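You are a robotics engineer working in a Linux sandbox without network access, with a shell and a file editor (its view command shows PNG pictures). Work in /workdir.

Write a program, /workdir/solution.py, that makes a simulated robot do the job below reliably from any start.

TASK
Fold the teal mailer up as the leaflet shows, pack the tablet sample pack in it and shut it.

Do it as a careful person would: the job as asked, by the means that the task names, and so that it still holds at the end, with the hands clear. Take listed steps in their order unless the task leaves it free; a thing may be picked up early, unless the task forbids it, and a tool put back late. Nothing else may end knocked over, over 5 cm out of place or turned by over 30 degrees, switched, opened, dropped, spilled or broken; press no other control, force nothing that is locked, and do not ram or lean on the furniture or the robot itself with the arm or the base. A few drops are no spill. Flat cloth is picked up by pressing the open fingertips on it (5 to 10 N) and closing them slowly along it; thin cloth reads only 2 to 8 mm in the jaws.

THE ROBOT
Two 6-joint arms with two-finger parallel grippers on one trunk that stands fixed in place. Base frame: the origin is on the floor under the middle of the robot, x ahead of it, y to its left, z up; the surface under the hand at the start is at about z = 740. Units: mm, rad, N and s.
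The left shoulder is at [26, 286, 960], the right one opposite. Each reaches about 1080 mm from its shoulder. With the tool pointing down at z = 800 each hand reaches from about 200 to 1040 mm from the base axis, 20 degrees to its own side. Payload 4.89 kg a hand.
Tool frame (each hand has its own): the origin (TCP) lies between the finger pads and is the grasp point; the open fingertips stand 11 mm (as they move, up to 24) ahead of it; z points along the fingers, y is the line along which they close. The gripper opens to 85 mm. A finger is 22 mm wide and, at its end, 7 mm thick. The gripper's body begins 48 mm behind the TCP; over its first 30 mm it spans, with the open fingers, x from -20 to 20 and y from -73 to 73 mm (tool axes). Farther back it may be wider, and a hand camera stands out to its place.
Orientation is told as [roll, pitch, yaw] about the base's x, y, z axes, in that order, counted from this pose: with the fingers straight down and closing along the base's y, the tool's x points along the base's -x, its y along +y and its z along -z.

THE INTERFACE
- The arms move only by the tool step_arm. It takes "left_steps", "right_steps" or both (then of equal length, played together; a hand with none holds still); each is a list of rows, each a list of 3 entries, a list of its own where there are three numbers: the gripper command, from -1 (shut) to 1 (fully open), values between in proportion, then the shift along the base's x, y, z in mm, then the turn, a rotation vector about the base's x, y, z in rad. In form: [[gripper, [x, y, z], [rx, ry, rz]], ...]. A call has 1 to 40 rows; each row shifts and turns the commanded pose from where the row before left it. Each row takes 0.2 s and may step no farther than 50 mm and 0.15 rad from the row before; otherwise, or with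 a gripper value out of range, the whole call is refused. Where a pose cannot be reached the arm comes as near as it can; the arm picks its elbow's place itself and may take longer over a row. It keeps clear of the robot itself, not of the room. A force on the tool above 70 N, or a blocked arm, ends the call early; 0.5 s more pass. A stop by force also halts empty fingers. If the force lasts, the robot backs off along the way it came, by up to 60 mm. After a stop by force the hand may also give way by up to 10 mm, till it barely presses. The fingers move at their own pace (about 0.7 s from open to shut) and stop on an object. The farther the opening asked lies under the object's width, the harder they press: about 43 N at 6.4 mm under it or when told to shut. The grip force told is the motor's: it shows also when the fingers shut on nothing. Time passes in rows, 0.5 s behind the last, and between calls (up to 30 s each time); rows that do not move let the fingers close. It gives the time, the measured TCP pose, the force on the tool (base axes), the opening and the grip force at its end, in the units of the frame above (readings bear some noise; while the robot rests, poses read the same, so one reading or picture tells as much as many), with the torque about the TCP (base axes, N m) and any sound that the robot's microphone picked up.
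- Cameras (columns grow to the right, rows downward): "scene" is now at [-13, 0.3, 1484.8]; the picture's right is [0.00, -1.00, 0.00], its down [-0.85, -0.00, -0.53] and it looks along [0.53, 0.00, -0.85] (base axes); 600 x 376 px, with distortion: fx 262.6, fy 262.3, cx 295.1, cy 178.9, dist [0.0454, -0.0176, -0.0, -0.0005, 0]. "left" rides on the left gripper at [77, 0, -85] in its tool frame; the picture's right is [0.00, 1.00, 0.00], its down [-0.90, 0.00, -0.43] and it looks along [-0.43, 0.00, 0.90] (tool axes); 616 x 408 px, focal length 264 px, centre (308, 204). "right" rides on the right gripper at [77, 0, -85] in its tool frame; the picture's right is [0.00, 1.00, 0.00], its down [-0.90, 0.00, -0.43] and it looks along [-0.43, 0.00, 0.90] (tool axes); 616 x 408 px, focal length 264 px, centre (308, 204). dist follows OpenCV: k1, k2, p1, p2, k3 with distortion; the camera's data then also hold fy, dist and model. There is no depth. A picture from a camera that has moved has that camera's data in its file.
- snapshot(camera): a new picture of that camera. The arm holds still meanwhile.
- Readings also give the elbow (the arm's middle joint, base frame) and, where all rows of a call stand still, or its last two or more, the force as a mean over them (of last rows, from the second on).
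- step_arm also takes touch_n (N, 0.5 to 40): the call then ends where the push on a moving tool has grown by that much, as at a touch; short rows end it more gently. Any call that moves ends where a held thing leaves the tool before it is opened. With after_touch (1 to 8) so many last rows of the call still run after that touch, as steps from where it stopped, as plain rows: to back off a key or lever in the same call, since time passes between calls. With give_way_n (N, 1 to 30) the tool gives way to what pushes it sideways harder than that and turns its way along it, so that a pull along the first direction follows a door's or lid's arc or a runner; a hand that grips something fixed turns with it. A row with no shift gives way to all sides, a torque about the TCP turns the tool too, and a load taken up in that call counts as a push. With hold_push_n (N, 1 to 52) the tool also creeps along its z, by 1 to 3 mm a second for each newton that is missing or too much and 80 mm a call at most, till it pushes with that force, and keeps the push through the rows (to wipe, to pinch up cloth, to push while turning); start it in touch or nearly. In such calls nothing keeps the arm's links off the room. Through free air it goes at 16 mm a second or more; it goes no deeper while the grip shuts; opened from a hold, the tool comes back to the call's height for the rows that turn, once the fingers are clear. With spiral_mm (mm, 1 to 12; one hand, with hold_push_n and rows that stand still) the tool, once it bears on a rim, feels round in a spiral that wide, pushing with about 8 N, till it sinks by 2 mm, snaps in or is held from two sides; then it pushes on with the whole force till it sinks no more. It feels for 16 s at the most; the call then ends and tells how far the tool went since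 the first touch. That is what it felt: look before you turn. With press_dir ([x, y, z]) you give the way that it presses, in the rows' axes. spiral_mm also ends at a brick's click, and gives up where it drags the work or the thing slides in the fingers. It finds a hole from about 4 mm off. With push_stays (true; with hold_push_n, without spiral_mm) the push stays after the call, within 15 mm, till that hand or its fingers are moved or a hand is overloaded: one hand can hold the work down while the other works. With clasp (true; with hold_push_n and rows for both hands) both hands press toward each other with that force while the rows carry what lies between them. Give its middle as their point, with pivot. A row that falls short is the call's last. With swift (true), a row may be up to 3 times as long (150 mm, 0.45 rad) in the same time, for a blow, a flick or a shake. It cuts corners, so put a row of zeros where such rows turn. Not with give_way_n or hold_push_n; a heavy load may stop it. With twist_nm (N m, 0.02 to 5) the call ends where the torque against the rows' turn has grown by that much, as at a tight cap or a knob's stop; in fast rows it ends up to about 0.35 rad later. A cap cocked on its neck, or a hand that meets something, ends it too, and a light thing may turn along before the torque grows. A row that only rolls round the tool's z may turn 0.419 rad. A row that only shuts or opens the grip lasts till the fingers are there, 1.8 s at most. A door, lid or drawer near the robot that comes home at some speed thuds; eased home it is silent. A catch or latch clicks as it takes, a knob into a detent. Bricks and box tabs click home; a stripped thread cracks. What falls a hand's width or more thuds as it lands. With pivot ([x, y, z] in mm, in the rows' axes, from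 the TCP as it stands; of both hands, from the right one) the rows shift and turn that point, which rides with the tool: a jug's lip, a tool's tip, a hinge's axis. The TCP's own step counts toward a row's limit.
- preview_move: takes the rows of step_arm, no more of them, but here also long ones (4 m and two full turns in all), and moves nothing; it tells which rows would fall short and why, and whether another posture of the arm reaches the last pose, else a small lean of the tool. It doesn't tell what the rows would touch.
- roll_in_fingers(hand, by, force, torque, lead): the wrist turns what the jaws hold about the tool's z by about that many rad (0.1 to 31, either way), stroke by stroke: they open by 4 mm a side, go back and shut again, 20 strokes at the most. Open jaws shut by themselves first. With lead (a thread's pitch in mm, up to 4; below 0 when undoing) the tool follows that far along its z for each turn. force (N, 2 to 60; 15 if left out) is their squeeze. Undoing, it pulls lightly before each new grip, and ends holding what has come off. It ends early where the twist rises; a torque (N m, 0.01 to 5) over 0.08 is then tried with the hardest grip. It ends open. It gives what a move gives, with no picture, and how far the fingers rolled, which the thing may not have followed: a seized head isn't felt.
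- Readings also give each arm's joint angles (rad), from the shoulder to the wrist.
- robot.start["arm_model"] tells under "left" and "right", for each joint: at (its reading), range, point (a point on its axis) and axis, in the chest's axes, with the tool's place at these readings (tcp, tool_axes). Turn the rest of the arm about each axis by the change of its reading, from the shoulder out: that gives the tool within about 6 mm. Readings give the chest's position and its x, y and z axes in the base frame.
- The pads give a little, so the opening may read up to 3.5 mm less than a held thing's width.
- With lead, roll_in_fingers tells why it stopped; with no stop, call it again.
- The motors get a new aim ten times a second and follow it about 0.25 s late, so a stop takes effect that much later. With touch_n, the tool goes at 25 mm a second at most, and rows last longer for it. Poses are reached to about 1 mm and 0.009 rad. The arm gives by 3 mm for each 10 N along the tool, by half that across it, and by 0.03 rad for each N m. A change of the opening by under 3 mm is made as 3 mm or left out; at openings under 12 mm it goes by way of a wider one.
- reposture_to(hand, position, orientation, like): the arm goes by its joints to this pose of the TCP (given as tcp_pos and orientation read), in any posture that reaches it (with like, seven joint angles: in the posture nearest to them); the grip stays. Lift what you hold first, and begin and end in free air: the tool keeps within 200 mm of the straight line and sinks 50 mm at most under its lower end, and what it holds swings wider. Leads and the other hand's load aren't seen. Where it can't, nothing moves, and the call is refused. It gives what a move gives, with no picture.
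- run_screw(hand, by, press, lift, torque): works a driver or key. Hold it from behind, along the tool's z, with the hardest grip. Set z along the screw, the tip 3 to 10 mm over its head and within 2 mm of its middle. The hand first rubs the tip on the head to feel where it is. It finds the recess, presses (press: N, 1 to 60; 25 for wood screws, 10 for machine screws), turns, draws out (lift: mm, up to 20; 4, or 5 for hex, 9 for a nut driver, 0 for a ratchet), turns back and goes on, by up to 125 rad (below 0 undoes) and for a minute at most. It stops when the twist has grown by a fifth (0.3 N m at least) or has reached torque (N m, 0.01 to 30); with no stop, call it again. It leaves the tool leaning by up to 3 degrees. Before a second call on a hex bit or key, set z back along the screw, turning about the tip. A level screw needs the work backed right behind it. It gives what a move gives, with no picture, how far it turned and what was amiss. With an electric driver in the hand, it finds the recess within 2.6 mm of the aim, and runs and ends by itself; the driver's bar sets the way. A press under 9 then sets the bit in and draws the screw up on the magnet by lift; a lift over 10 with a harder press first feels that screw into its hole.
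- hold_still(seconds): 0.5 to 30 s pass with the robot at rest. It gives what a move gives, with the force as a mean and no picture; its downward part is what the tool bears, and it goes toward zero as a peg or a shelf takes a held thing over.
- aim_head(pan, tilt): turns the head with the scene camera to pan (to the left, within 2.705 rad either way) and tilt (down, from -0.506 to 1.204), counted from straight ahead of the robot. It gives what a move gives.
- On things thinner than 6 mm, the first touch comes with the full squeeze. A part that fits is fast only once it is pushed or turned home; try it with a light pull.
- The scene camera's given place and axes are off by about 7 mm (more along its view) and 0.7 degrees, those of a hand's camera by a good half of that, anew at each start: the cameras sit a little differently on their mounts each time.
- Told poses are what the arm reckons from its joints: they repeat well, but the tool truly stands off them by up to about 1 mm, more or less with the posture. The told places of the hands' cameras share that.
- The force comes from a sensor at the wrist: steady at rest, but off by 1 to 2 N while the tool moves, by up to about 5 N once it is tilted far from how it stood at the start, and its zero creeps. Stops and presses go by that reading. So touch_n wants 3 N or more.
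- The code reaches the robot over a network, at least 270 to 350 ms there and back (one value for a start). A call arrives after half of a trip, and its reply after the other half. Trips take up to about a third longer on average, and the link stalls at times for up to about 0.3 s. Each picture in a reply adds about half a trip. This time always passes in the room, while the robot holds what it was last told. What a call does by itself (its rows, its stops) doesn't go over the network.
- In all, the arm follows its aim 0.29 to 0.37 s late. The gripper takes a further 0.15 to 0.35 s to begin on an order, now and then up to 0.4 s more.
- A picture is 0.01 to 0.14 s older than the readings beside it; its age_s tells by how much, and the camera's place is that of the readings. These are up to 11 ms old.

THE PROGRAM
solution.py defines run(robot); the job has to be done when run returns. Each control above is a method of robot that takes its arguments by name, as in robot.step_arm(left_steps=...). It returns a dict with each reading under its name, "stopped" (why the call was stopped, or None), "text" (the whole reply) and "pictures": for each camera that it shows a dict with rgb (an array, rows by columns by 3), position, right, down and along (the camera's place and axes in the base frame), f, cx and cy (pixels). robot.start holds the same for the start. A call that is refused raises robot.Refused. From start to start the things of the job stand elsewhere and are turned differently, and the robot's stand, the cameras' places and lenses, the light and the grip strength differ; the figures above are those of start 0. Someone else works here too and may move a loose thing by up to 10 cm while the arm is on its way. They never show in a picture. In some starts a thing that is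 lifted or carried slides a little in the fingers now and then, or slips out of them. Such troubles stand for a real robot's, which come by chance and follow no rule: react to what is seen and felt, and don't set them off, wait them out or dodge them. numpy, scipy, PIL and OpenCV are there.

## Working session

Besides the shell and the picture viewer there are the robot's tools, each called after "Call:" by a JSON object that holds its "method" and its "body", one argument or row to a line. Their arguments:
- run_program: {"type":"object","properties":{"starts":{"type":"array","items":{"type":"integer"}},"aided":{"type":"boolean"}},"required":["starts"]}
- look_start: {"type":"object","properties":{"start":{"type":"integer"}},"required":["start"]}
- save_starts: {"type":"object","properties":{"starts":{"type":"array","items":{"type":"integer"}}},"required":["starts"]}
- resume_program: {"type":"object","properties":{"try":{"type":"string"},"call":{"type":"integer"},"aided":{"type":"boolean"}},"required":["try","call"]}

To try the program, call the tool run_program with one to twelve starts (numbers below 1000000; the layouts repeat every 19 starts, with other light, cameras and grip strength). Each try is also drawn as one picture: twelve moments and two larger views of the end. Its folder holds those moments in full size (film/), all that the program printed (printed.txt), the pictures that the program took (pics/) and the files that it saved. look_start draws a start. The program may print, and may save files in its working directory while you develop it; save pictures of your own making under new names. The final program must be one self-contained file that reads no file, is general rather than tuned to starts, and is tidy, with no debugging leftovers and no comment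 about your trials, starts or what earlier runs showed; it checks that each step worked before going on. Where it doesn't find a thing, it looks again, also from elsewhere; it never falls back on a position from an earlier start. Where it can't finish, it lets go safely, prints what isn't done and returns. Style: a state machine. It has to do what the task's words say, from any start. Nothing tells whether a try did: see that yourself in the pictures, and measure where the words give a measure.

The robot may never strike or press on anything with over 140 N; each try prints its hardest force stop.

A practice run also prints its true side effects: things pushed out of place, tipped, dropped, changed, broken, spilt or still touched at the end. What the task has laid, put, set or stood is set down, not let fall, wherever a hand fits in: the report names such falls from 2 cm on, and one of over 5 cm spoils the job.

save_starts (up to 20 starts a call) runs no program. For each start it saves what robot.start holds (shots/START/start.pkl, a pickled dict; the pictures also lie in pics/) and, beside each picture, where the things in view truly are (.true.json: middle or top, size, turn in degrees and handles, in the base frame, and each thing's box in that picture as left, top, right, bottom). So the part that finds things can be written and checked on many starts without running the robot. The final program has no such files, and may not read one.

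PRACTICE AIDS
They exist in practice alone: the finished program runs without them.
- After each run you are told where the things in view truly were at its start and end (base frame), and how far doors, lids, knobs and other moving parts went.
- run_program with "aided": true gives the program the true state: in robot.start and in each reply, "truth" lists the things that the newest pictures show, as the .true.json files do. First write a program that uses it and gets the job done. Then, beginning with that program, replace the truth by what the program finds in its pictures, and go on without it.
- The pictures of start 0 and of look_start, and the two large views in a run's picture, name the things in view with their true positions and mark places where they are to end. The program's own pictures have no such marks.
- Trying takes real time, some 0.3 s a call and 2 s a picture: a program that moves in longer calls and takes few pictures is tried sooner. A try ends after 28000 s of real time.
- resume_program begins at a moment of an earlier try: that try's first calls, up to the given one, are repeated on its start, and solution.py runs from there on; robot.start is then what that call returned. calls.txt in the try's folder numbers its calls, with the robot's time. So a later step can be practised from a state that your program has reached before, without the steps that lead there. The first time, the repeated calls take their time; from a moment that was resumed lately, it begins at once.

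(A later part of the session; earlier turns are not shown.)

```bash
cd /workdir; cat parts/job.py
```

```text
from plan import *

TRIES = 5
PATIENCE = 1500.0                  # seconds for the whole job
RETURNED_TO = ("park_pack", "back_wall", "pack", "shut")   # states that also judge the work of others
SIDE_CREASES = ("outer", "top", "inner")
LATCHED = (89.5, 93, 86.5)         # their bends in a finished side
SIDE_SHAPES = [(0, 0, 0), (25, 5, 5), (48, 22, 5), (48, 48, 45), (60, 60, 60), LATCHED]
LID_SHAPES = [(lid, tuck) for lid in range(-8, 65, 12) for tuck in range(-60, 61, 20)] + [(72, 95), (81, 90), (90, 89)]


class Job(Folds):
    """The state machine. Each state does one step, checks it and names the state that follows."""

    def __init__(self, robot):
        super().__init__(Arms(robot))
        self.robot, self.sight = robot, Sight(robot)
        self.table = self.work = None
        self.holder = self.presser = None   # the hand that grips the front wall, and the one that bears on a side

    def run(self, state=("survey",)):
        tries = Counter()
        while state != ("done",):
            tries[state] += 1
            if tries[state] > TRIES * (2 if state[0] in RETURNED_TO else 1) or self.arms.reading["t"] > PATIENCE:
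                self.let_go()
                return print("Not done: the step '%s' and all that follows it." % " ".join(state))
            try:
                self.log('=' + " ".join(state))
                state = getattr(self, state[0])(*state[1:])
            except (Trouble, self.robot.Refused) as trouble:
                print("Step '%s': %s." % (" ".join(state), trouble))
                self.log('TROUBLE %s' % trouble)
                self.let_go()
        print("The mailer is folded, packed and shut.")

    def look(self):
        self.sight.box = self.box
        self.sight.look()
        self.box = self.sight.box

    def approach(self, ways):
        """Brings hands near along ways(), and follows the mailer if it has been moved meanwhile."""
        for _ in range(TRIES):
            before = self.box
            self.arms.move(ways())
            self.look()
            if self.box.near(before, 8, 4):
                return
        raise Trouble("the mailer does not lie still")

    def overhead(self, hand, camera=None):
        """A pose from which a hand's camera sees the whole blank."""
        out = -SIDE[hand] * Y
        above = Frame(self.box.point(MIDDLE), 0)
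        return above.tips(170 * out - 30 * X + 300 * Z, leaning(out, 18), -X if camera is None else camera)

    def withdraw(self, hands=HANDS):
        """Takes hands off the mailer, to where they wait and watch."""
        if self.holder in hands:
            self.arms.move({self.holder: self.leave_front_wall(self.holder)})
            self.holder = None
        if self.presser in hands:
            self.presser = None
        at_work = self.work and self.box.near(self.work, 250, 30) and self.sight.bend("front") > 60
        self.arms.move({hand: self.make_room(hand) if at_work else self.over(hand, self.overhead(hand), 150) for hand in hands})

    def let_go(self):
        """After a trouble: sets down and opens what is held, and lifts the hands straight off."""
        try:
            for hand in HANDS:
                if self.holds_pack(hand):
                    self.lower_load(hand)
                opening = min(OPEN, self.arms.width(hand) + 14) if self.arms.width(hand) > 1 else 0
                self.arms.move({hand: [shifted(self.arms.pose[hand], 0, opening=opening)] * 3})
            self.holder = self.presser = None
            self.arms.move({hand: [shifted(pose, -20 * pose.axes[:, 2], SLOW), shifted(pose, 70 * Z - 40 * pose.axes[:, 2], STEADY)]
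                            for hand, pose in self.arms.pose.items() if pose.tcp[2] < TABLE + 250})
            if self.box:
                self.withdraw()
                self.look()
        except (Trouble, self.robot.Refused) as trouble:
            print("While letting go: %s." % trouble)

    def lower_load(self, hand):
        rows = [[2 * self.arms.pose[hand].opening / OPEN - 1, [0, 0, -4], [0, 0, 0]]] * 25
        self.arms.read(self.robot.step_arm(**{hand + "_steps": rows}, touch_n=6))
        self.arms.pose[hand] = self.arms.measured(hand)._replace(opening=self.arms.pose[hand].opening)

    def hold_front(self, hand):
        """The hand takes the front wall, brings the mailer back to its place if need be, and pins it down."""
        if self.holder != hand:
            self.withdraw([other(hand)])
            self.approach(lambda: {hand: self.above_front_wall(hand)})
            self.take_front_wall(hand)
            self.holder = hand
        if not self.box.near(self.work, 20, 6):
            self.carry(hand, None, glide(self.box, self.work), escort=other(hand))
        self.arms.move({hand: [self.pin(hand)]})
        self.sight.expect({"front": 90})
        self.look()

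    def hold_side(self, hand):
        """The hand holds the finished tray down by the top of its side."""
        if self.presser == hand:
            return
        if not self.box.near(self.work, 20, 6) and self.lid_slope() < 15:
            self.hold_front(hand)
        self.withdraw()
        self.approach(lambda: {hand: self.hold_wall(hand, 0)[:-2]})
        self.arms.move({hand: self.hold_wall(hand)[-2:]})
        self.presser = hand

    def handy(self, frames, middle):
        """The side of these frames, X or -X, for a hand's camera that keeps the wrist nearest to a yaw."""
        yaws = np.degrees(np.unwrap(np.radians([frame.yaw for frame in frames])))
        return X if abs(wrap(yaws.mean() - middle)) > 90 else -X

    def find_pack(self):
        """Looks for the pack in the last pictures, then from high over its last place and over the mailer."""
        for lookout in (self.sight.pack or self.box, self.box, None):
            if self.sight.locate_pack():
                return self.sight.pack
            if lookout:
                self.arms.move({"left": self.over("left", Frame(lookout.origin, 0).tips(vec(-30, 60, 300), -Z, Y), 300)})
                self.sight.snap(("scene", "left"))
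        raise Trouble("the pack is not in sight")

    def take_pack(self, place):
        """The left hand picks the pack up, to bring it to a place; gives the side of the hand's camera."""
        for _ in range(TRIES):
            pack = self.sight.pack
            camera = self.handy([pack, alike(place, pack)], -50)
            self.arms.move({"left": self.over("left", self.pack_grip(pack, camera, 80, 70), 110)})
            self.sight.snap(("scene", "left"))
            self.sight.pack = alike(self.find_pack(), pack)
            if self.sight.pack.near(pack, 12, 10):
                self.pick_pack("left", self.sight.pack, camera)
                return camera
        raise Trouble("the pack does not lie still")

    def packed(self):
        """Whether the last pictures show the pack lying on the tray's floor."""
        for view in self.sight.views:
            pack = self.sight.find_pack(view, self.box.origin[2] + CARD, self.box.origin)
            if pack and np.all(np.abs(self.box.local(pack_corners(pack))[:, :2]) < (92, 62)):
                self.log('inside %s' % self.box.local(pack.origin).round())
                return True
        return False

    def lid_slope(self):
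        return self.sight.bend("back") + self.sight.bend("lid") - 90

    def survey(self):
        """Finds the blank, the pack and the room on the table, and learns how the cameras sit."""
        self.arms.move({hand: [shifted(pose, Z * max(0.0, TABLE + 330 - pose.tcp[2]))] for hand, pose in self.arms.pose.items()})
        for pan in (None, 0.0, 0.5, -0.5):
            if pan is not None:
                self.arms.read(self.robot.aim_head(pan=pan, tilt=0.95))
            with suppress(Trouble):
                self.sight.calibrate(self.sight.snap(["scene"]))
                break
        else:
            raise Trouble("the blank is not in sight")
        self.box, views = self.sight.box, list(self.sight.views)
        for cameras in ((Y, -Y), (-X, -X)):
            self.arms.move({hand: [self.overhead(hand, camera)] for hand, camera in zip(HANDS, cameras)})
            views += self.sight.snap()
        self.sight.calibrate(views)
        self.box = self.sight.box
        self.find_pack()
        self.table = Table(self.sight, [view for view in views if view.camera == "scene"])
        self.work = self.table.back.frame
        self.log('work %s %s' % (self.table.back_hand, [(p.frame.origin.round().tolist(), float(p.frame.yaw)) for p in (self.table.back, self.table.sides)]))
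        return ("park_pack",)

    def park_pack(self):
        """Sets the pack aside if it lies where the blank or the hands have to go."""
        flat = self.sight.bend("front") < 68
        start = self.table.front_place(self.box) if flat else self.box
        free = self.table.free_of(self.box, start)
        pack = self.find_pack()
        place = self.table.pack_place(free, pack)
        now, then = (lookup(self.table.pack_margin(free, p.yaw), p.origin) for p in (pack, place))
        self.log('margin %.0f %.0f %s' % (now, then, place.origin))
        if now >= min(5, then - 15):
            return ("turn_blank",) if not flat else ("front_wall",) if start.near(self.box, 9, 1) else ("slide_blank",)
        camera = self.take_pack(place)
        self.set_pack_down("left", alike(place, self.sight.pack), camera)
        self.sight.pack = place
        self.withdraw()
        self.look()
        return ("park_pack",)

    def slide_blank(self):
        """Slides the flat blank to where both hands reach its front wall."""
        hand = other(front_hand(self.box))
        camera = self.handy([self.box], Arms.FREE_YAW[hand])
        self.approach(lambda: {hand: self.over(hand, self.sliding(self.box, camera, 65), 65)})
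        self.slide(hand, camera, glide(self.box, self.table.front_place(self.box)))
        self.withdraw()
        self.look()
        return ("park_pack",)

    def front_wall(self):
        def hover():
            poses = self.front_wall_start(hand, camera)[1:]
            return {h: self.over(h, shifted(pose, 65 * Z), 65) for h, pose in zip((hand, other(hand)), poses)}

        hand = front_hand(self.box)
        camera, planned = self.handy([self.box], -2 * Arms.FREE_YAW[other(hand)]), self.box
        self.approach(hover)
        if self.box.near(planned, 15, 6):
            self.sight.doubt(["front"], steps(0, 100, 5))
            self.raise_front_wall(hand, camera, self.sight.bend("front"))
            self.sight.expect({"left front ear": -8, "right front ear": -8})
        self.withdraw()
        self.look()
        return ("park_pack",)

    def turn_blank(self):
        """Slides the blank by its front wall to the work place."""
        route = self.table.route(self.box, self.work)
        camera = self.handy([self.box] + route, -45)
        self.arms.move({"right": self.over("right", shifted(self.overhead("right"), -120 * Y), 150)})
        self.approach(lambda: {"left": self.above_front_wall("left", camera)})
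        self.take_front_wall("left", camera)
        self.carry("left", camera, self.table.route(self.box, self.work))
        self.holder = "left"
        self.withdraw(HANDS if camera[0] > 0 else ["right"])
        self.look()
        return ("back_wall",) if self.box.near(self.work, 20, 6) else ("turn_blank",)

    def back_crease(self):
        self.hold_front(other(self.table.back_hand))
        self.holder = None
        self.sight.doubt(["back"], steps(0, 48, 4))
        self.crease_back_wall(self.table.back_hand)
        self.look()
        return ("back_wall",)

    def back_wall(self):
        def hover():
            beside, holding = self.back_wall_start(hand, self.sight.bend("back"))
            return {hand: self.over(hand, shifted(beside, 90 * SIDE[hand] * self.box.axes @ X), 90),
                    other(hand): self.over(other(hand), shifted(holding, 60 * Z), 80)}

        hand = self.table.back_hand
        if self.sight.bend("back") >= 80:
            self.work = self.table.sides.frame
            return ("ears", "right")
        if self.sight.bend("back") < 18:
            return ("back_crease",)
        if not self.box.near(self.work, 30, 8):
            self.hold_front(other(hand))
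            self.withdraw()
        self.approach(hover)
        for names, options in ((["back"], steps(0, 104, 4)), (["lid"], steps(-12, 28, 4)), (["front"], steps(72, 92, 4))):
            self.sight.doubt(names, options)
        self.raise_back_wall(hand, self.sight.bend("back"))
        self.sight.expect({"back": 90, "left back ear": -28, "right back ear": -28})
        self.look()
        return ("back_wall",)

    def ears(self, hand):
        names = [hand + " back ear", hand + " front ear"]
        self.hold_front(other(hand))
        self.sight.doubt(["back"], steps(70, 98, 4))
        for name in names:
            self.sight.doubt([name], steps(-30, 90, 8))
        self.fold_ears(hand)
        self.sight.expect(dict.fromkeys(names, 87))
        self.look()
        if min(map(self.sight.bend, names)) < 65:
            return ("ears", hand)
        return ("ears", "left") if hand == "right" else ("straighten",)

    def straighten(self):
        self.hold_front("right")
        self.sight.doubt(["back"], steps(74, 98, 3))
        self.right_back_wall("left")
        self.withdraw(["left"])
        self.look()
        self.arms.clicks = 0
        return ("side", "left") if self.sight.bend("back") >= 84 else ("straighten",)

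    def side(self, hand):
        """Rolls a side over the ears and presses it till its two tabs click into the floor."""
        names, ears = [hand + " " + name for name in SIDE_CREASES], {hand + " back ear": 90, hand + " front ear": 90}
        self.hold_front(other(hand))
        outer, top, inner = map(self.sight.bend, names)
        self.sight.doubt(names, SIDE_SHAPES)
        if top + inner < 60:
            self.raise_side(hand)
        if outer < 84:
            self.roll_inner_wall(hand, top + inner >= 60)
        for along, force in ((0, 35), (12, 48), (-12, 48), (25, 52), (-25, 52)):
            self.seat_side(hand, along, force)
            if self.arms.clicks >= 2:
                break
        self.withdraw([hand])
        self.sight.expect(ears)
        self.look()
        if self.sight.bend(names[0]) < 84:
            self.arms.clicks = 0
        if not self.arms.clicks:
            return ("side", hand)
        self.arms.clicks = 0
        self.sight.fix(dict(zip(names, LATCHED), **ears))
        if hand == "left":
            return ("side", "right")
        self.sight.fix({"front": 90, "back": 90})
        return ("pack",)

    def pack(self):
        if self.packed():
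            return ("wing", "left")
        self.hold_side("right")
        self.sight.locate_pack()
        self.take_pack(self.box)
        self.put_pack_in("left")
        self.withdraw()
        self.look()
        return ("pack",)

    def wing(self, hand):
        self.hold_front(other(hand))
        self.sight.doubt([hand + " wing"], steps(0, 100, 5))
        self.sight.doubt(["lid"], steps(-12, 28, 4))
        self.fold_wing(hand, self.lid_slope())
        self.look()
        if self.sight.bend(hand + " wing") < 80:
            return ("wing", hand)
        self.sight.fix({hand + " wing": 95})
        return ("wing", "right") if hand == "left" else ("tuck",)

    def tuck(self):
        self.hold_side("right")
        self.sight.doubt(["lid", "tuck"], LID_SHAPES)
        self.fold_tuck("left", self.lid_slope(), self.sight.bend("tuck"))
        self.withdraw(["left"])
        self.look()
        return ("shut",)

    def shut(self):
        if self.lid_slope() > 78:
            return ("done",)
        if self.sight.bend("tuck") < 25:
            return ("tuck",)
        self.hold_side("right")
        self.sight.doubt(["lid", "tuck"], LID_SHAPES)
        self.shut_lid("left", self.corner_tuck("left", self.lid_slope(), self.sight.bend("tuck")))
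        self.withdraw()
        self.arms.wait(3)
        self.look()
        return ("shut",)


def run(robot):
    Job(robot).run()
```

```bash
cd /workdir; cat parts/folds.py
```

```text
from motion import *

CARD = 2.8
HALF = CARD / 2
PACK_GRIP = 40.0           # the opening asked on the pack
TUCKED = 116.0             # the tuck flap's bend as it enters the tray
SIDE = {"left": -1, "right": 1}
SHOULDERS = {"left": vec(60, 420), "right": vec(60, -420)}


def other(hand):
    return HANDS[hand == "left"]


class Flap:
    """A chain of panels that turns up from the table, in the mailer's frame."""

    def __init__(self, hinge, outward, *lengths):
        self.hinge, self.outward, self.lengths = vec(*hinge, HALF), vec(*outward), lengths

    def along(self, angle):
        return cos(angle) * self.outward + sin(angle) * Z

    def outer_normal(self, angle):
        return sin(angle) * self.outward - cos(angle) * Z

    def edge(self, *bends):
        """The free edge, on the outer face, with the creases bent by these angles."""
        angles = np.cumsum(bends)
        end = self.hinge + sum(length * self.along(a) for length, a in zip(self.lengths, angles))
        return end + HALF * self.outer_normal(angles[-1])


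BACK_CHAIN = Flap((0, 56.5), Y, 55, 109.5, 47)   # back wall, lid and tuck flap


def between(keys, most):
    """Rows of numbers from key to key, so that none changes by more than most."""
    keys = np.array(keys, float)
    rows = [keys[0]]
    for a, b in zip(keys, keys[1:]):
        rows += list(np.linspace(a, b, int(np.ceil(np.abs(b - a).max() / most)) + 1)[1:])
    return rows


class Folds:
    """The motions that fold the mailer; self.box is its frame."""

    def __init__(self, arms):
        self.arms, self.box = arms, None

    def log(self, tag):
        pass

    def over(self, hand, pose, height):
        """The way to a pose: up to this height over the table, across, and down."""
        level = self.box.origin[2] + height + 24
        now = self.arms.pose[hand]
        way = [shifted(now, Z * (level - now.tcp[2]), FAST)] if now.tcp[2] < level - 1 else []
        return way + [shifted(pose, Z * max(0.0, level - pose.tcp[2]), FAST), shifted(pose, 0, FAST)]

    def pressing(self, spot, along, camera, opening=0.0):
        """The pose that just touches the flat blank at a spot."""
        return self.box.tips(vec(*spot, CARD), along, camera, opening, against=Z)

    def press(self, hand, pose, force, height):
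        """The way to hold the blank down."""
        near = shifted(pose, 7 * Z)
        return self.over(hand, near, height) + [near, shifted(pose, -Z * force / STIFFNESS, CREEP + 1)]

    def lift_off(self, hand, height=40):
        return [shifted(self.arms.pose[hand], Z * height, STEADY)]

    def edge_pad(self, flap, camera, angle, beyond, pace, lift=0.0):
        """The pose with one finger's pad beyond the edge of a flap that is bent by angle."""
        point = flap.hinge + (lift - HALF) * Z + (flap.lengths[0] + beyond) * flap.along(angle)
        return self.box.tips(point, leaning(flap.outward, 6), camera, 40, pace, finger=flap.outward)

    def crease(self, hand, flap, camera, angle, gap, push):
        """Bends a flat flap up by the friction of a pad on its edge, so that it stays off the table."""
        def pad(*place):
            return self.edge_pad(flap, camera, *place)

        self.arms.move({hand: [pad(0, gap, CREEP)] + [pad(0, gap, CREEP, -3)] * 2})
        self.log('table')
        level = np.clip(self.arms.measured(hand).tcp[2] - pad(0, gap, CREEP).tcp[2], -3, 3) - 0.3
        self.arms.move({hand: [pad(0, gap, CREEP, level)] + [pad(0, -3, CREEP, level)] * 2})
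        self.log('edge')
        edge = np.clip(self.box.axes @ flap.outward @ (self.arms.measured(hand).tcp - pad(0, 0, CREEP).tcp), -3, 5)
        self.log('%.1f %.1f' % (level, edge))
        way = [pad(0, edge - 0.7 * push, CREEP, level)] * 2
        for a in steps(0, angle, 330 / flap.lengths[0])[1:]:
            way.append(pad(a, edge - push * min(1, 0.7 + a / angle), SLOW, level))
        self.arms.move({hand: way})
        self.log('creased')
        bent = np.linalg.norm(self.arms.force(hand)) > 6
        self.arms.move({hand: [shifted(pad(angle, 0, SLOW), self.box.axes @ flap.outward * 16), pad(angle / 2, 30, STEADY)]})
        return bent

    def pusher(self, flap, camera, bends, overlap, lean, opening=0.0, pace=STEADY):
        """The pose whose inner finger bears the bent flap from outside, overlap from its edge."""
        slope = max(sum(bends), 90 - lean)
        corner = flap.edge(*bends) - overlap * flap.along(slope)
        tip = corner + 7 * flap.outer_normal(90 - lean)
        return self.box.tips(tip, leaning(flap.outward, lean), camera, opening, pace, finger=-flap.outward)

    def under_edge(self, flap, camera, bends, lean):
        """The way of the shut fingers to just under the raised edge of a flap."""
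        edge = flap.edge(*bends) * vec(1, 1, 0) + 1.5 * Z
        def low(beyond, height, pace):
            return self.box.tips(edge + beyond * flap.outward + height * Z, leaning(flap.outward, lean), camera, 0, pace, against=Z)
        return [low(16, 16, STEADY), low(14, 0, SLOW), low(14, 0, SLOW)]

    def overfold(self, hand, wall, way, depth, seconds):
        """Ends the way with a firm, lasting push on the wall, so that it stays upright afterwards."""
        push = -depth * self.box.axes @ wall.outer_normal(150)
        self.arms.move({hand: way + [shifted(way[-1], push, CREEP)]})
        self.log('over')
        self.arms.wait(seconds)
        self.log('held')

    def sliding(self, box, camera, height):
        """The pose of the open fingertips over the middle of the flat blank."""
        return box.tips(vec(0, 20, CARD + height), -Z, camera, OPEN, STEADY)

    def slide(self, hand, camera, frames):
        """Slides the flat blank through these frames by the friction of the fingertips."""
        self.arms.move({hand: self.press(hand, self.sliding(self.box, camera, 0), 14, 40)})
        self.arms.move({hand: [self.sliding(box, camera, -14 / STIFFNESS) for box in frames]})
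        self.box = frames[-1]
        self.log('slid')

    def front_wall_start(self, hand, camera):
        """The front wall as the hand meets it, the pose beside its edge and that of the hand which holds the blank."""
        spot = max(vec(28, -28, 62, -62) * camera[0],
                   key=lambda u: min(370, np.linalg.norm(self.box.point((u, -111, 0))[:2] - SHOULDERS[hand])))
        wall = Flap((spot, -56.5), -Y, 55)
        return wall, self.edge_pad(wall, camera, 0, 7, FAST, 8), self.pressing((0.8 * spot, 12), leaning(Y, 35), Y)

    def raise_front_wall(self, hand, camera, bend):
        wall, beside, holding = self.front_wall_start(hand, camera)
        self.arms.move({other(hand): self.press(other(hand), holding, 30, 60)})
        if bend < 12:
            for gap, push in ((7, 7), (4, 8), (7, 6), (2.5, 7)):
                self.arms.move({hand: [shifted(beside, self.box.axes @ wall.outward * 4 + 12 * Z), beside]})
                if self.crease(hand, wall, camera, 48, gap, push):
                    break
            else:
                raise Trouble("the front wall's edge slips off the pad")
            bend = 16
        self.log('let go')
        way = self.under_edge(wall, camera, [bend], 15)
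        keys = [(bend, 8, 15), (bend + 14, 13, 15), (max(90, bend + 14), 12, 15), (136, 11, 15)]
        way += [self.pusher(wall, camera, [a], overlap, lean, pace=12) for a, overlap, lean in between(keys, 12)]
        self.overfold(hand, wall, way, 12, 5)
        way = [self.pusher(wall, camera, [a], 10, 15) for a in (125, 105, 85, 65)]
        self.arms.move({hand: way + [shifted(way[-1], 50 * Z, FAST)]})
        self.arms.move({other(hand): self.lift_off(other(hand))})
        self.log('front up')

    def aside(self, hand, box=None):
        """The pose in which a hand waits on its own side of the mailer."""
        out = SIDE[hand] * X
        return (box or self.box).tips(200 * out - 20 * Y + 150 * Z, leaning(out, 25), -Y)

    def make_room(self, hand):
        return self.over(hand, self.aside(hand), np.clip(self.box.local(self.arms.pose[hand].tcp)[2] - 24, 100, 200))

    def wall_grip(self, hand, opening=0.0, height=26.0, pace=FAST, box=None, camera=None):
        """The pose of a hand on the front wall, on its own side of the notch."""
        out = SIDE[hand] * X
        return (box or self.box).tips(36 * out - 56.5 * Y + height * Z, -Z, out if camera is None else camera, opening, pace)

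    def above_front_wall(self, hand, camera=None):
        return self.over(hand, shifted(self.wall_grip(hand, 50, 85, camera=camera), self.box.axes @ Y * -6), 85)

    def take_front_wall(self, hand, camera=None):
        def at(forward, opening, height, pace):
            return shifted(self.wall_grip(hand, opening, height, pace, camera=camera), self.box.axes @ Y * -forward)

        self.arms.move({hand: [at(6, 50, 70, STEADY), at(4, 50, 26, STEADY)] + [at(0, 0, 26, SLOW)] * 5})
        self.log('gripped')
        if not 1 < self.arms.width(hand) < 7:
            raise Trouble("the front wall is not between the fingers")

    def leave_front_wall(self, hand):
        pose = self.arms.pose[hand]
        rest = shifted(pose, Z * (self.wall_grip(hand).tcp[2] - pose.tcp[2]), SLOW)
        return [rest] + [shifted(rest, 0, opening=36)] * 3 + [shifted(rest, 62 * Z, STEADY, 36)]

    def pin(self, hand, force=16):
        """The pose in which the hand on the front wall presses the mailer on the table."""
        return shifted(self.wall_grip(hand), -Z * force / STIFFNESS, CREEP)

    def tilt(self, hand, pivot, angle):
        """The way in which the hand on the front wall tips the far side up about a line pivot from the middle."""
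        grip, middle = self.wall_grip(hand, pace=SLOW), self.box.point(SIDE[hand] * pivot * X)
        turns = [turn(self.box.axes @ Y, SIDE[hand] * a) for a in steps(0, angle, 3)]
        return [grip._replace(tcp=middle + t @ (grip.tcp - middle), axes=t @ grip.axes) for t in turns]

    def carry(self, hand, camera, frames, escort=None):
        """Slides the mailer through these frames by its front wall; the escort hand keeps beside it."""
        ways = {hand: [self.wall_grip(hand, 0, 27, 30, box, camera) for box in frames]}
        if escort:
            ways[escort] = [self.aside(escort, box) for box in frames]
        self.arms.move(ways)
        self.box = frames[-1]
        self.log('carried')

    def get_under(self, hand, under, pivot, angle):
        """The hand on the front wall tips the mailer up for the other one to reach under it; gives its way back."""
        beside = shifted(under, self.box.axes @ (35 * SIDE[hand] * X + 5 * Z), STEADY)
        tilt = self.tilt(other(hand), pivot, angle)
        self.arms.move({other(hand): tilt, hand: self.over(hand, shifted(beside, 25 * Z), 80) + [beside, shifted(under, 0, SLOW)]})
        self.log('tilted')
        return tilt[::-1]

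    def crease_back_wall(self, hand):
        """Lifts the lid's far end high, so that the back wall stays well off the table."""
        holder, out = other(hand), SIDE[hand] * X
        side = Flap((77 * SIDE[hand], 56.5), Y, 55, 134)

        def bearing(back, lid, beside=0.0):
            """The lower finger of the open hand lies under the tuck flap's side edge."""
            slope, twist = back + lid, 0.5 * (back + lid)
            up, lengthwise = -side.outer_normal(twist), side.along(twist)
            along = -sin(57) * out - cos(57) * up
            edge = side.edge(back, lid) + 11 * sin(slope - twist) * side.outer_normal(slope)
            return self.box.tips(edge + 20 * along + beside * out, along, -lengthwise, 60, 30, finger=-up)

        self.arms.move({holder: self.get_under(hand, bearing(3.2, 4.4), 126, 9) + self.leave_front_wall(holder)})
        holding = self.pressing((-5 * SIDE[hand], -2), leaning(-out - 0.6 * Y, 30), -out - Y)
        self.arms.move({holder: self.press(holder, holding, 32, 75)})
        self.log('under')
        self.arms.move({hand: [bearing(*k) for k in between([(3.2, 4.4), (17, 13), (74, 11)], 8)]})
        self.log('raised')
        way = [bearing(*k) for k in between([(74, 11), (28, 0)], 12)] + [bearing(28, 0, 70)]
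        self.arms.move({hand: way + [shifted(bearing(28, 0, 90), self.box.axes @ vec(0, 20, 50))]})

    def back_wall_start(self, hand, bend):
        """The pose of a hand beside the raised lid's far end, and that of the hand which holds the blank."""
        out = SIDE[hand] * X
        behind = self.pusher(BACK_CHAIN, out, [bend - 4, 0, 0], 5, 25)
        return (shifted(behind, self.box.axes @ (110 * out + vec(0, 18, 20)), FAST),
                self.pressing((-180 * SIDE[hand], 0), leaning(-out, 12), -out, 70))

    def raise_back_wall(self, hand, bend):
        holder, out = other(hand), SIDE[hand] * X
        wall = Flap((-20 * SIDE[hand], 56.5), Y, 55)
        beside, holding = self.back_wall_start(hand, bend)
        self.arms.move({hand: [beside, shifted(beside, self.box.axes @ (-110 * out - vec(0, 6, 20)))],
                        holder: self.press(holder, holding, 32, 40)})
        self.log('hold')
        keys = [(bend - 4, 0, 0, 10), (bend + 15, 4, 1, 20), (max(76, bend + 15), 11, 3, 22), (102, 11, 3, 22)]
        way = [self.pusher(BACK_CHAIN, out, k[:3], k[3], 25, pace=35) for k in between(keys, 10)]
        behind = self.pusher(wall, out, [102], 7, 28)
        way += [shifted(behind, self.box.axes @ vec(0, -10, 50)), behind]
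        way += [self.pusher(wall, out, [a], 7, lean, pace=12) for a, lean in between([(106, 28), (136, 14)], 8)]
        self.overfold(hand, wall, way, 22, 8)
        way = [self.pusher(wall, out, [a], 7, lean) for a, lean in between([(136, 14), (105, 28), (95, 45)], 10)]
        way.append(shifted(way[-1], self.box.axes @ vec(0, 70, 30), FAST))
        self.arms.move({hand: way})
        self.log('back up')
        self.arms.move({hand: [shifted(way[-1], self.box.axes @ vec(230 * SIDE[hand], 70, 60), FAST), self.aside(hand)],
                        holder: self.make_room(holder)})

    def ear_way(self, hand, end):
        """The way that swings an ear in; end is 1 for the back one and -1 for the front one."""
        out = SIDE[hand] * X

        def at(angle, gap=0.0, height=None, pace=14):
            normal = sin(angle) * out + cos(angle) * end * Y
            radius = np.interp(angle, [0, 60, 150], [42, 40, 34])
            height = np.interp(angle, [-30, 90, 150], [12, 20, 12]) if height is None else height
            point = 90 * out + 56.5 * end * Y + radius * (cos(angle) * out - sin(angle) * end * Y) + height * Z
            point += normal * (HALF + gap + 11 * abs(cos(angle)) + 5 * abs(sin(angle)))
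            return self.box.tips(point, leaning(out, 48), -Y, 0, pace)

        first = -36 if end > 0 else -12
        start = at(first, 12, pace=FAST)
        clear = shifted(start, self.box.axes @ (45 * out + 60 * Z))
        there = [clear, start] + [at(a) for a in steps(first, 154, 14)] + [at(154)] * 16
        back = [at(a, 0, 12, 25) for a in (130, 108, 86)] + [at(80, 45, 28, FAST)]
        return there, back

    def right_back_wall(self, hand):
        """Pushes the back wall upright again, so that its ears stay below the sides' tops."""
        out = SIDE[hand] * X

        def at(beside, behind, pace):
            return self.box.tips((76 + beside) * out + (56.5 + HALF + 11 + behind) * Y + 34 * Z, leaning(out + 0.3 * Y, 58), -Y, 0, pace)

        self.arms.move({hand: [at(110, 22, FAST), at(0, 20, STEADY), at(0, -2, SLOW)] + [at(0, -2, SLOW)] * 12})
        self.log('nudged')
        self.arms.move({hand: [at(0, 20, SLOW), at(110, 22, FAST)]})

    def fold_ears(self, hand):
        for end in (1, -1):
            there, back = self.ear_way(hand, end)
            self.arms.move({hand: there})
            self.log('ear')
            self.arms.move({hand: back})
        self.arms.move({hand: [self.aside(hand)]})
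        self.log('ears')

    def span(self, first, second, camera, pace=STEADY):
        """The pose with a fingertip at each of two points, the tool square to them and to camera."""
        line = second - first
        along = unit(np.cross(camera, line))
        along *= -np.sign(along[2])
        return self.box.tips((first + second) / 2, along, camera, np.linalg.norm(line), pace)

    def raise_side(self, hand):
        holder, out, camera = other(hand), SIDE[hand] * X, -Y
        chain = Flap((93 * SIDE[hand], 0), out, 55, 7, 51.5)
        self.arms.move({holder: self.get_under(hand, self.pusher(chain, camera, (9.5, 2, 2), 18, 50), 100, 6) + [self.pin(holder, 20)]})
        self.log('under')
        keys = [(9.5, 2, 2, 18, 50), (18, 8, 7, 18, 50), (50, 8, 7, 16, 50), (90, 8, 7, 16, 40), (92, 40, 12, 16, 35)]
        self.arms.move({hand: [self.pusher(chain, camera, k[:3], *k[3:], pace=18) for k in between(keys, 9)]})
        self.log('outer up')

    def roll_inner_wall(self, hand, sprung):
        """Rolls the inner wall over the ears and lets its tabs ride over the floor to their slots.

        sprung: the side has been rolled before and stands half open.
        """
        out, camera = SIDE[hand] * X, -Y
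        chain = Flap((93 * SIDE[hand], 0), out, 55, 7, 51.5)

        def at(angle, radius, back, height):
            hinge = 93 * out + (55 + HALF) * Z + 7 * chain.along(90 + min(angle, 90))
            tip = hinge + radius * chain.along(90 + angle) + HALF * chain.outer_normal(90 + angle)
            return self.span(tip, (93 + HALF + back) * out + height * Z, camera, 12)

        def pinch(opening, height, pace=CREEP):
            return self.box.tips((93 + HALF - max(opening, 9.8) / 2) * out + height * Z, -Z, camera, opening, pace)

        keys = [(58, 28, 16, 58), (75, 20, 10, 46), (95, 18, 2, 38), (115, 22, 0, 32), (135, 34, 0, 24), (150, 46, 0, 14)]
        way = []
        if sprung:
            keys[0] = (70, 24, 3, 40)
            way = [shifted(at(*keys[0]), self.box.axes @ (65 * out + height * Z), FAST) for height in (60, 0)]
        self.arms.move({hand: way + [at(*k) for k in between(keys, 10)]})
        self.log('rolled')
        self.arms.move({hand: [pinch(*k) for k in between([(29, 13), (13, 18)], 4)] + [pinch(9, 18)] * 4})
        self.log('pinched')
        self.arms.move({hand: [pinch(6, 18)] * 3 + [pinch(6, 11)] * 2})
        self.log('seated')
        self.arms.move({hand: [pinch(9, 13)._replace(opening=30)] * 3 + [pinch(9, 70, STEADY)._replace(opening=30)]})
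        self.log('side')

    def seat_side(self, hand, along, force):
        """Presses on the top of a rolled side, along mm from its middle, to drive the tabs home."""
        pose = self.box.tips(87 * SIDE[hand] * X + along * Y + 57.8 * Z, -Z, -Y)
        above = shifted(pose, 12 * Z)
        self.arms.move({hand: [above] * 3 + [shifted(pose, -Z * force / STIFFNESS, CREEP)] * 8})
        self.log('pressed')
        self.arms.move({hand: [above._replace(pace=SLOW)]})

    def hold_wall(self, hand, force=22):
        """The way to hold the tray down by the top of a finished side."""
        out = SIDE[hand] * X
        pose = self.box.tips(97 * out - 18 * Y + 56.4 * Z, leaning(out, 22), out)
        near = shifted(pose, 8 * Z)
        push = self.box.axes @ leaning(out, 8) * force / STIFFNESS
        return self.over(hand, near, 90) + [near, shifted(pose, push, CREEP + 1)]

    def pack_grip(self, pack, camera, opening=PACK_GRIP, height=0.0, pace=FAST):
        return pack.tips((0, 0, 14 + height), -Z, camera, opening, pace)

    def pick_pack(self, hand, pack, camera):
        way = [self.pack_grip(pack, camera, 80, 25, STEADY), self.pack_grip(pack, camera, 80, 0, SLOW)]
        self.arms.move({hand: way + [self.pack_grip(pack, camera)] * 4 + [self.pack_grip(pack, camera, PACK_GRIP, 10, SLOW)]})
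        self.log('picked')
        self.check_pack_held(hand)

    def holds_pack(self, hand):
        return self.arms.pose[hand].opening == PACK_GRIP and 47 < self.arms.width(hand) < 56

    def check_pack_held(self, hand):
        if not self.holds_pack(hand):
            raise Trouble("the pack is not between the fingers")

    def set_pack_down(self, hand, place, camera):
        way = [self.pack_grip(place, camera, PACK_GRIP, 10, 30), self.pack_grip(place, camera, PACK_GRIP, 0, CREEP)]
        self.arms.move({hand: way}, holding=hand)
        self.check_pack_held(hand)
        self.arms.move({hand: [self.pack_grip(place, camera, 75)] * 3 + [self.pack_grip(place, camera, 75, 60, STEADY)]})

    def put_pack_in(self, hand):
        """Carries the pack low to the side of the tray, lifts it just over the wall and sets it on the floor."""
        def at(beside, back, height, pace, opening=PACK_GRIP):
            point = (SIDE[hand] * beside, back, CARD + 14 + height)
            return self.box.tips(point, leaning(-Y, 4), SIDE[hand] * X, opening, pace)

        pose, out = self.arms.pose[hand], self.box.axes @ X * SIDE[hand]
        way = [shifted(pose, out * max(0.0, 215 - (pose.tcp - self.box.origin) @ out), 30)]
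        way += [at(215, -10, 8, 30), at(170, -30, 8, STEADY), at(168, -30, 66, 30), at(0, -30, 66, 45),
                at(0, 0, 60, STEADY), at(0, 1, 8, 15), at(0, 1, 1.5, CREEP)]
        self.arms.move({hand: way}, holding=hand)
        self.log('down')
        way = [at(0, 1, 1.5, CREEP, 58)] * 4 + [at(0, 1, 20, SLOW, 58), at(0, -4, 45, STEADY, 58), at(0, -50, 75, STEADY, 58)]
        self.arms.move({hand: way + [self.aside(hand)]})
        self.log('packed')

    def lid_axes(self, angle):
        """The lid's hinge, and the directions up along the lid and out of its inner face."""
        return vec(0, 56.5, 55 + HALF), cos(angle) * Z - sin(angle) * Y, -sin(angle) * Z - cos(angle) * Y

    def fold_wing(self, hand, lid):
        """Swings a wing in with the shut fingertips, low down, where the lid bears it."""
        out = SIDE[hand] * X
        hinge, up, front = self.lid_axes(lid)

        def at(angle, gap=0.0, pace=10):
            radius = np.interp(angle, [0, 90, 170], [25, 31, 30])
            normal = sin(angle) * out - cos(angle) * front
            point = hinge + 82 * out + 40 * up + radius * (cos(angle) * out + sin(angle) * front)
            point += normal * (HALF + gap + 11 * abs(cos(angle)) + 3 * sin(angle))
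            point += front * np.interp(angle, [0, 25, 90, 168], [0, 7, 0, -9])
            return self.box.tips(point, leaning(out, 62), -Y, 0, pace)

        start = at(0, 22, FAST)
        way = [shifted(start, self.box.axes @ (50 * out + 40 * Z)), start]
        self.arms.move({hand: way + [at(a) for a in steps(0, 90, 13)]})
        self.log('wing 90')
        self.arms.move({hand: [at(a) for a in steps(90, 168, 13)] + [at(168)] * 20})
        self.log('wing over')
        way = [at(a, 0, 20) for a in (150, 125, 100)] + [at(90, 40, FAST)]
        self.arms.move({hand: way + [self.aside(hand)]})
        self.log('wing')

    def fold_tuck(self, hand, lid, tuck):
        """Takes the tuck flap loosely between the fingers and bends it over."""
        def at(lid, tuck, opening, back=0.0):
            hinge, up, _ = self.lid_axes(lid)
            along = self.lid_axes(min(lid + tuck, 62))[1]
            point = hinge + 109.5 * up + 14 * self.lid_axes(lid + tuck)[1] + back * along
            return self.box.tips(point, -along, SIDE[hand] * X, opening, STEADY)

        self.arms.move({hand: self.over(hand, at(lid, tuck, 70, 56), 240) + [at(lid, tuck, 70)] + [at(lid, tuck, 6)] * 4})
        self.log('forked')
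        self.arms.move({hand: [at(*k, 6) for k in between([(lid, tuck), (-12, 40), (-30, 75), (-32, 94)], 8)]})
        self.log('tuck over')
        way = [at(*k, 6) for k in between([(-32, 94), (-12, 48)], 8)]
        self.arms.move({hand: way + [at(-12, 48, 40)] * 3 + [at(-12, 48, 40, 75)]})
        self.log('tuck')

    def on_lid(self, lid):
        hinge, up, inner = self.lid_axes(lid)
        return hinge + 85 * up - HALF * inner

    def on_tuck(self, lid, tuck):
        hinge, up, _ = self.lid_axes(lid)
        _, along, inner = self.lid_axes(lid + tuck)
        return hinge + 109.5 * up + 28 * along - HALF * inner

    def astride(self, hand, lid, tuck=TUCKED):
        """The pose with one fingertip behind the lid and the other on the tuck flap."""
        return self.span(self.on_tuck(lid, tuck), self.on_lid(lid), SIDE[hand] * X, 14)

    def check_astride(self, hand):
        """The bent flap bears lightly on the fingers, unless it has slipped out or is caught by its edge."""
        self.log('squeeze %.1f' % self.arms.squeeze(hand))
        if self.arms.squeeze(hand) < 0.7 or self.arms.width(hand) > self.arms.pose[hand].opening + 4:
            raise Trouble("the tuck flap is not held bent")

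    def corner_tuck(self, hand, lid, tuck):
        """Comes from behind, pushes the lid forward against its spring and bends the tuck flap under it."""
        forward, tuck = np.clip(lid + 32, 30, 60), min(tuck, 40) + 8
        pose = self.astride(hand, forward, tuck)
        way = [shifted(pose, self.box.axes @ (self.on_tuck(a, tuck) - self.on_tuck(forward, tuck))) for a in steps(lid - 16, forward, 7)]
        way += [self.astride(hand, forward, a) for a in steps(tuck, TUCKED, 8)]
        self.arms.move({hand: self.over(hand, way[0], 240) + way + way[-1:] * 2})
        self.log('cornered')
        self.check_astride(hand)
        return forward

    def shut_lid(self, hand, lid):
        """Lowers the lid till the tuck flap is inside the front wall, lets the flap go and presses the lid home."""
        def on_top(lid, lean, height=0.0, pace=SLOW):
            return self.box.tips(self.on_lid(lid) + height * Z, leaning(-Y, lean), SIDE[hand] * X, opening, pace, finger=Y)

        opening = self.arms.pose[hand].opening + 3
        self.arms.move({hand: [self.astride(hand, a) for a in steps(lid, 71, 7)]})
        self.log('entered')
        self.check_astride(hand)
        self.arms.move({hand: [on_top(72, 30), on_top(73, 10), on_top(75, -8), on_top(84, -8), on_top(90, -8, -2, CREEP)]})
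        self.log('down')
        self.arms.wait(4)
        self.arms.move({hand: [on_top(90, -8, 15, CREEP), on_top(90, -8, 150, 30)]})
        self.log('shut')
```

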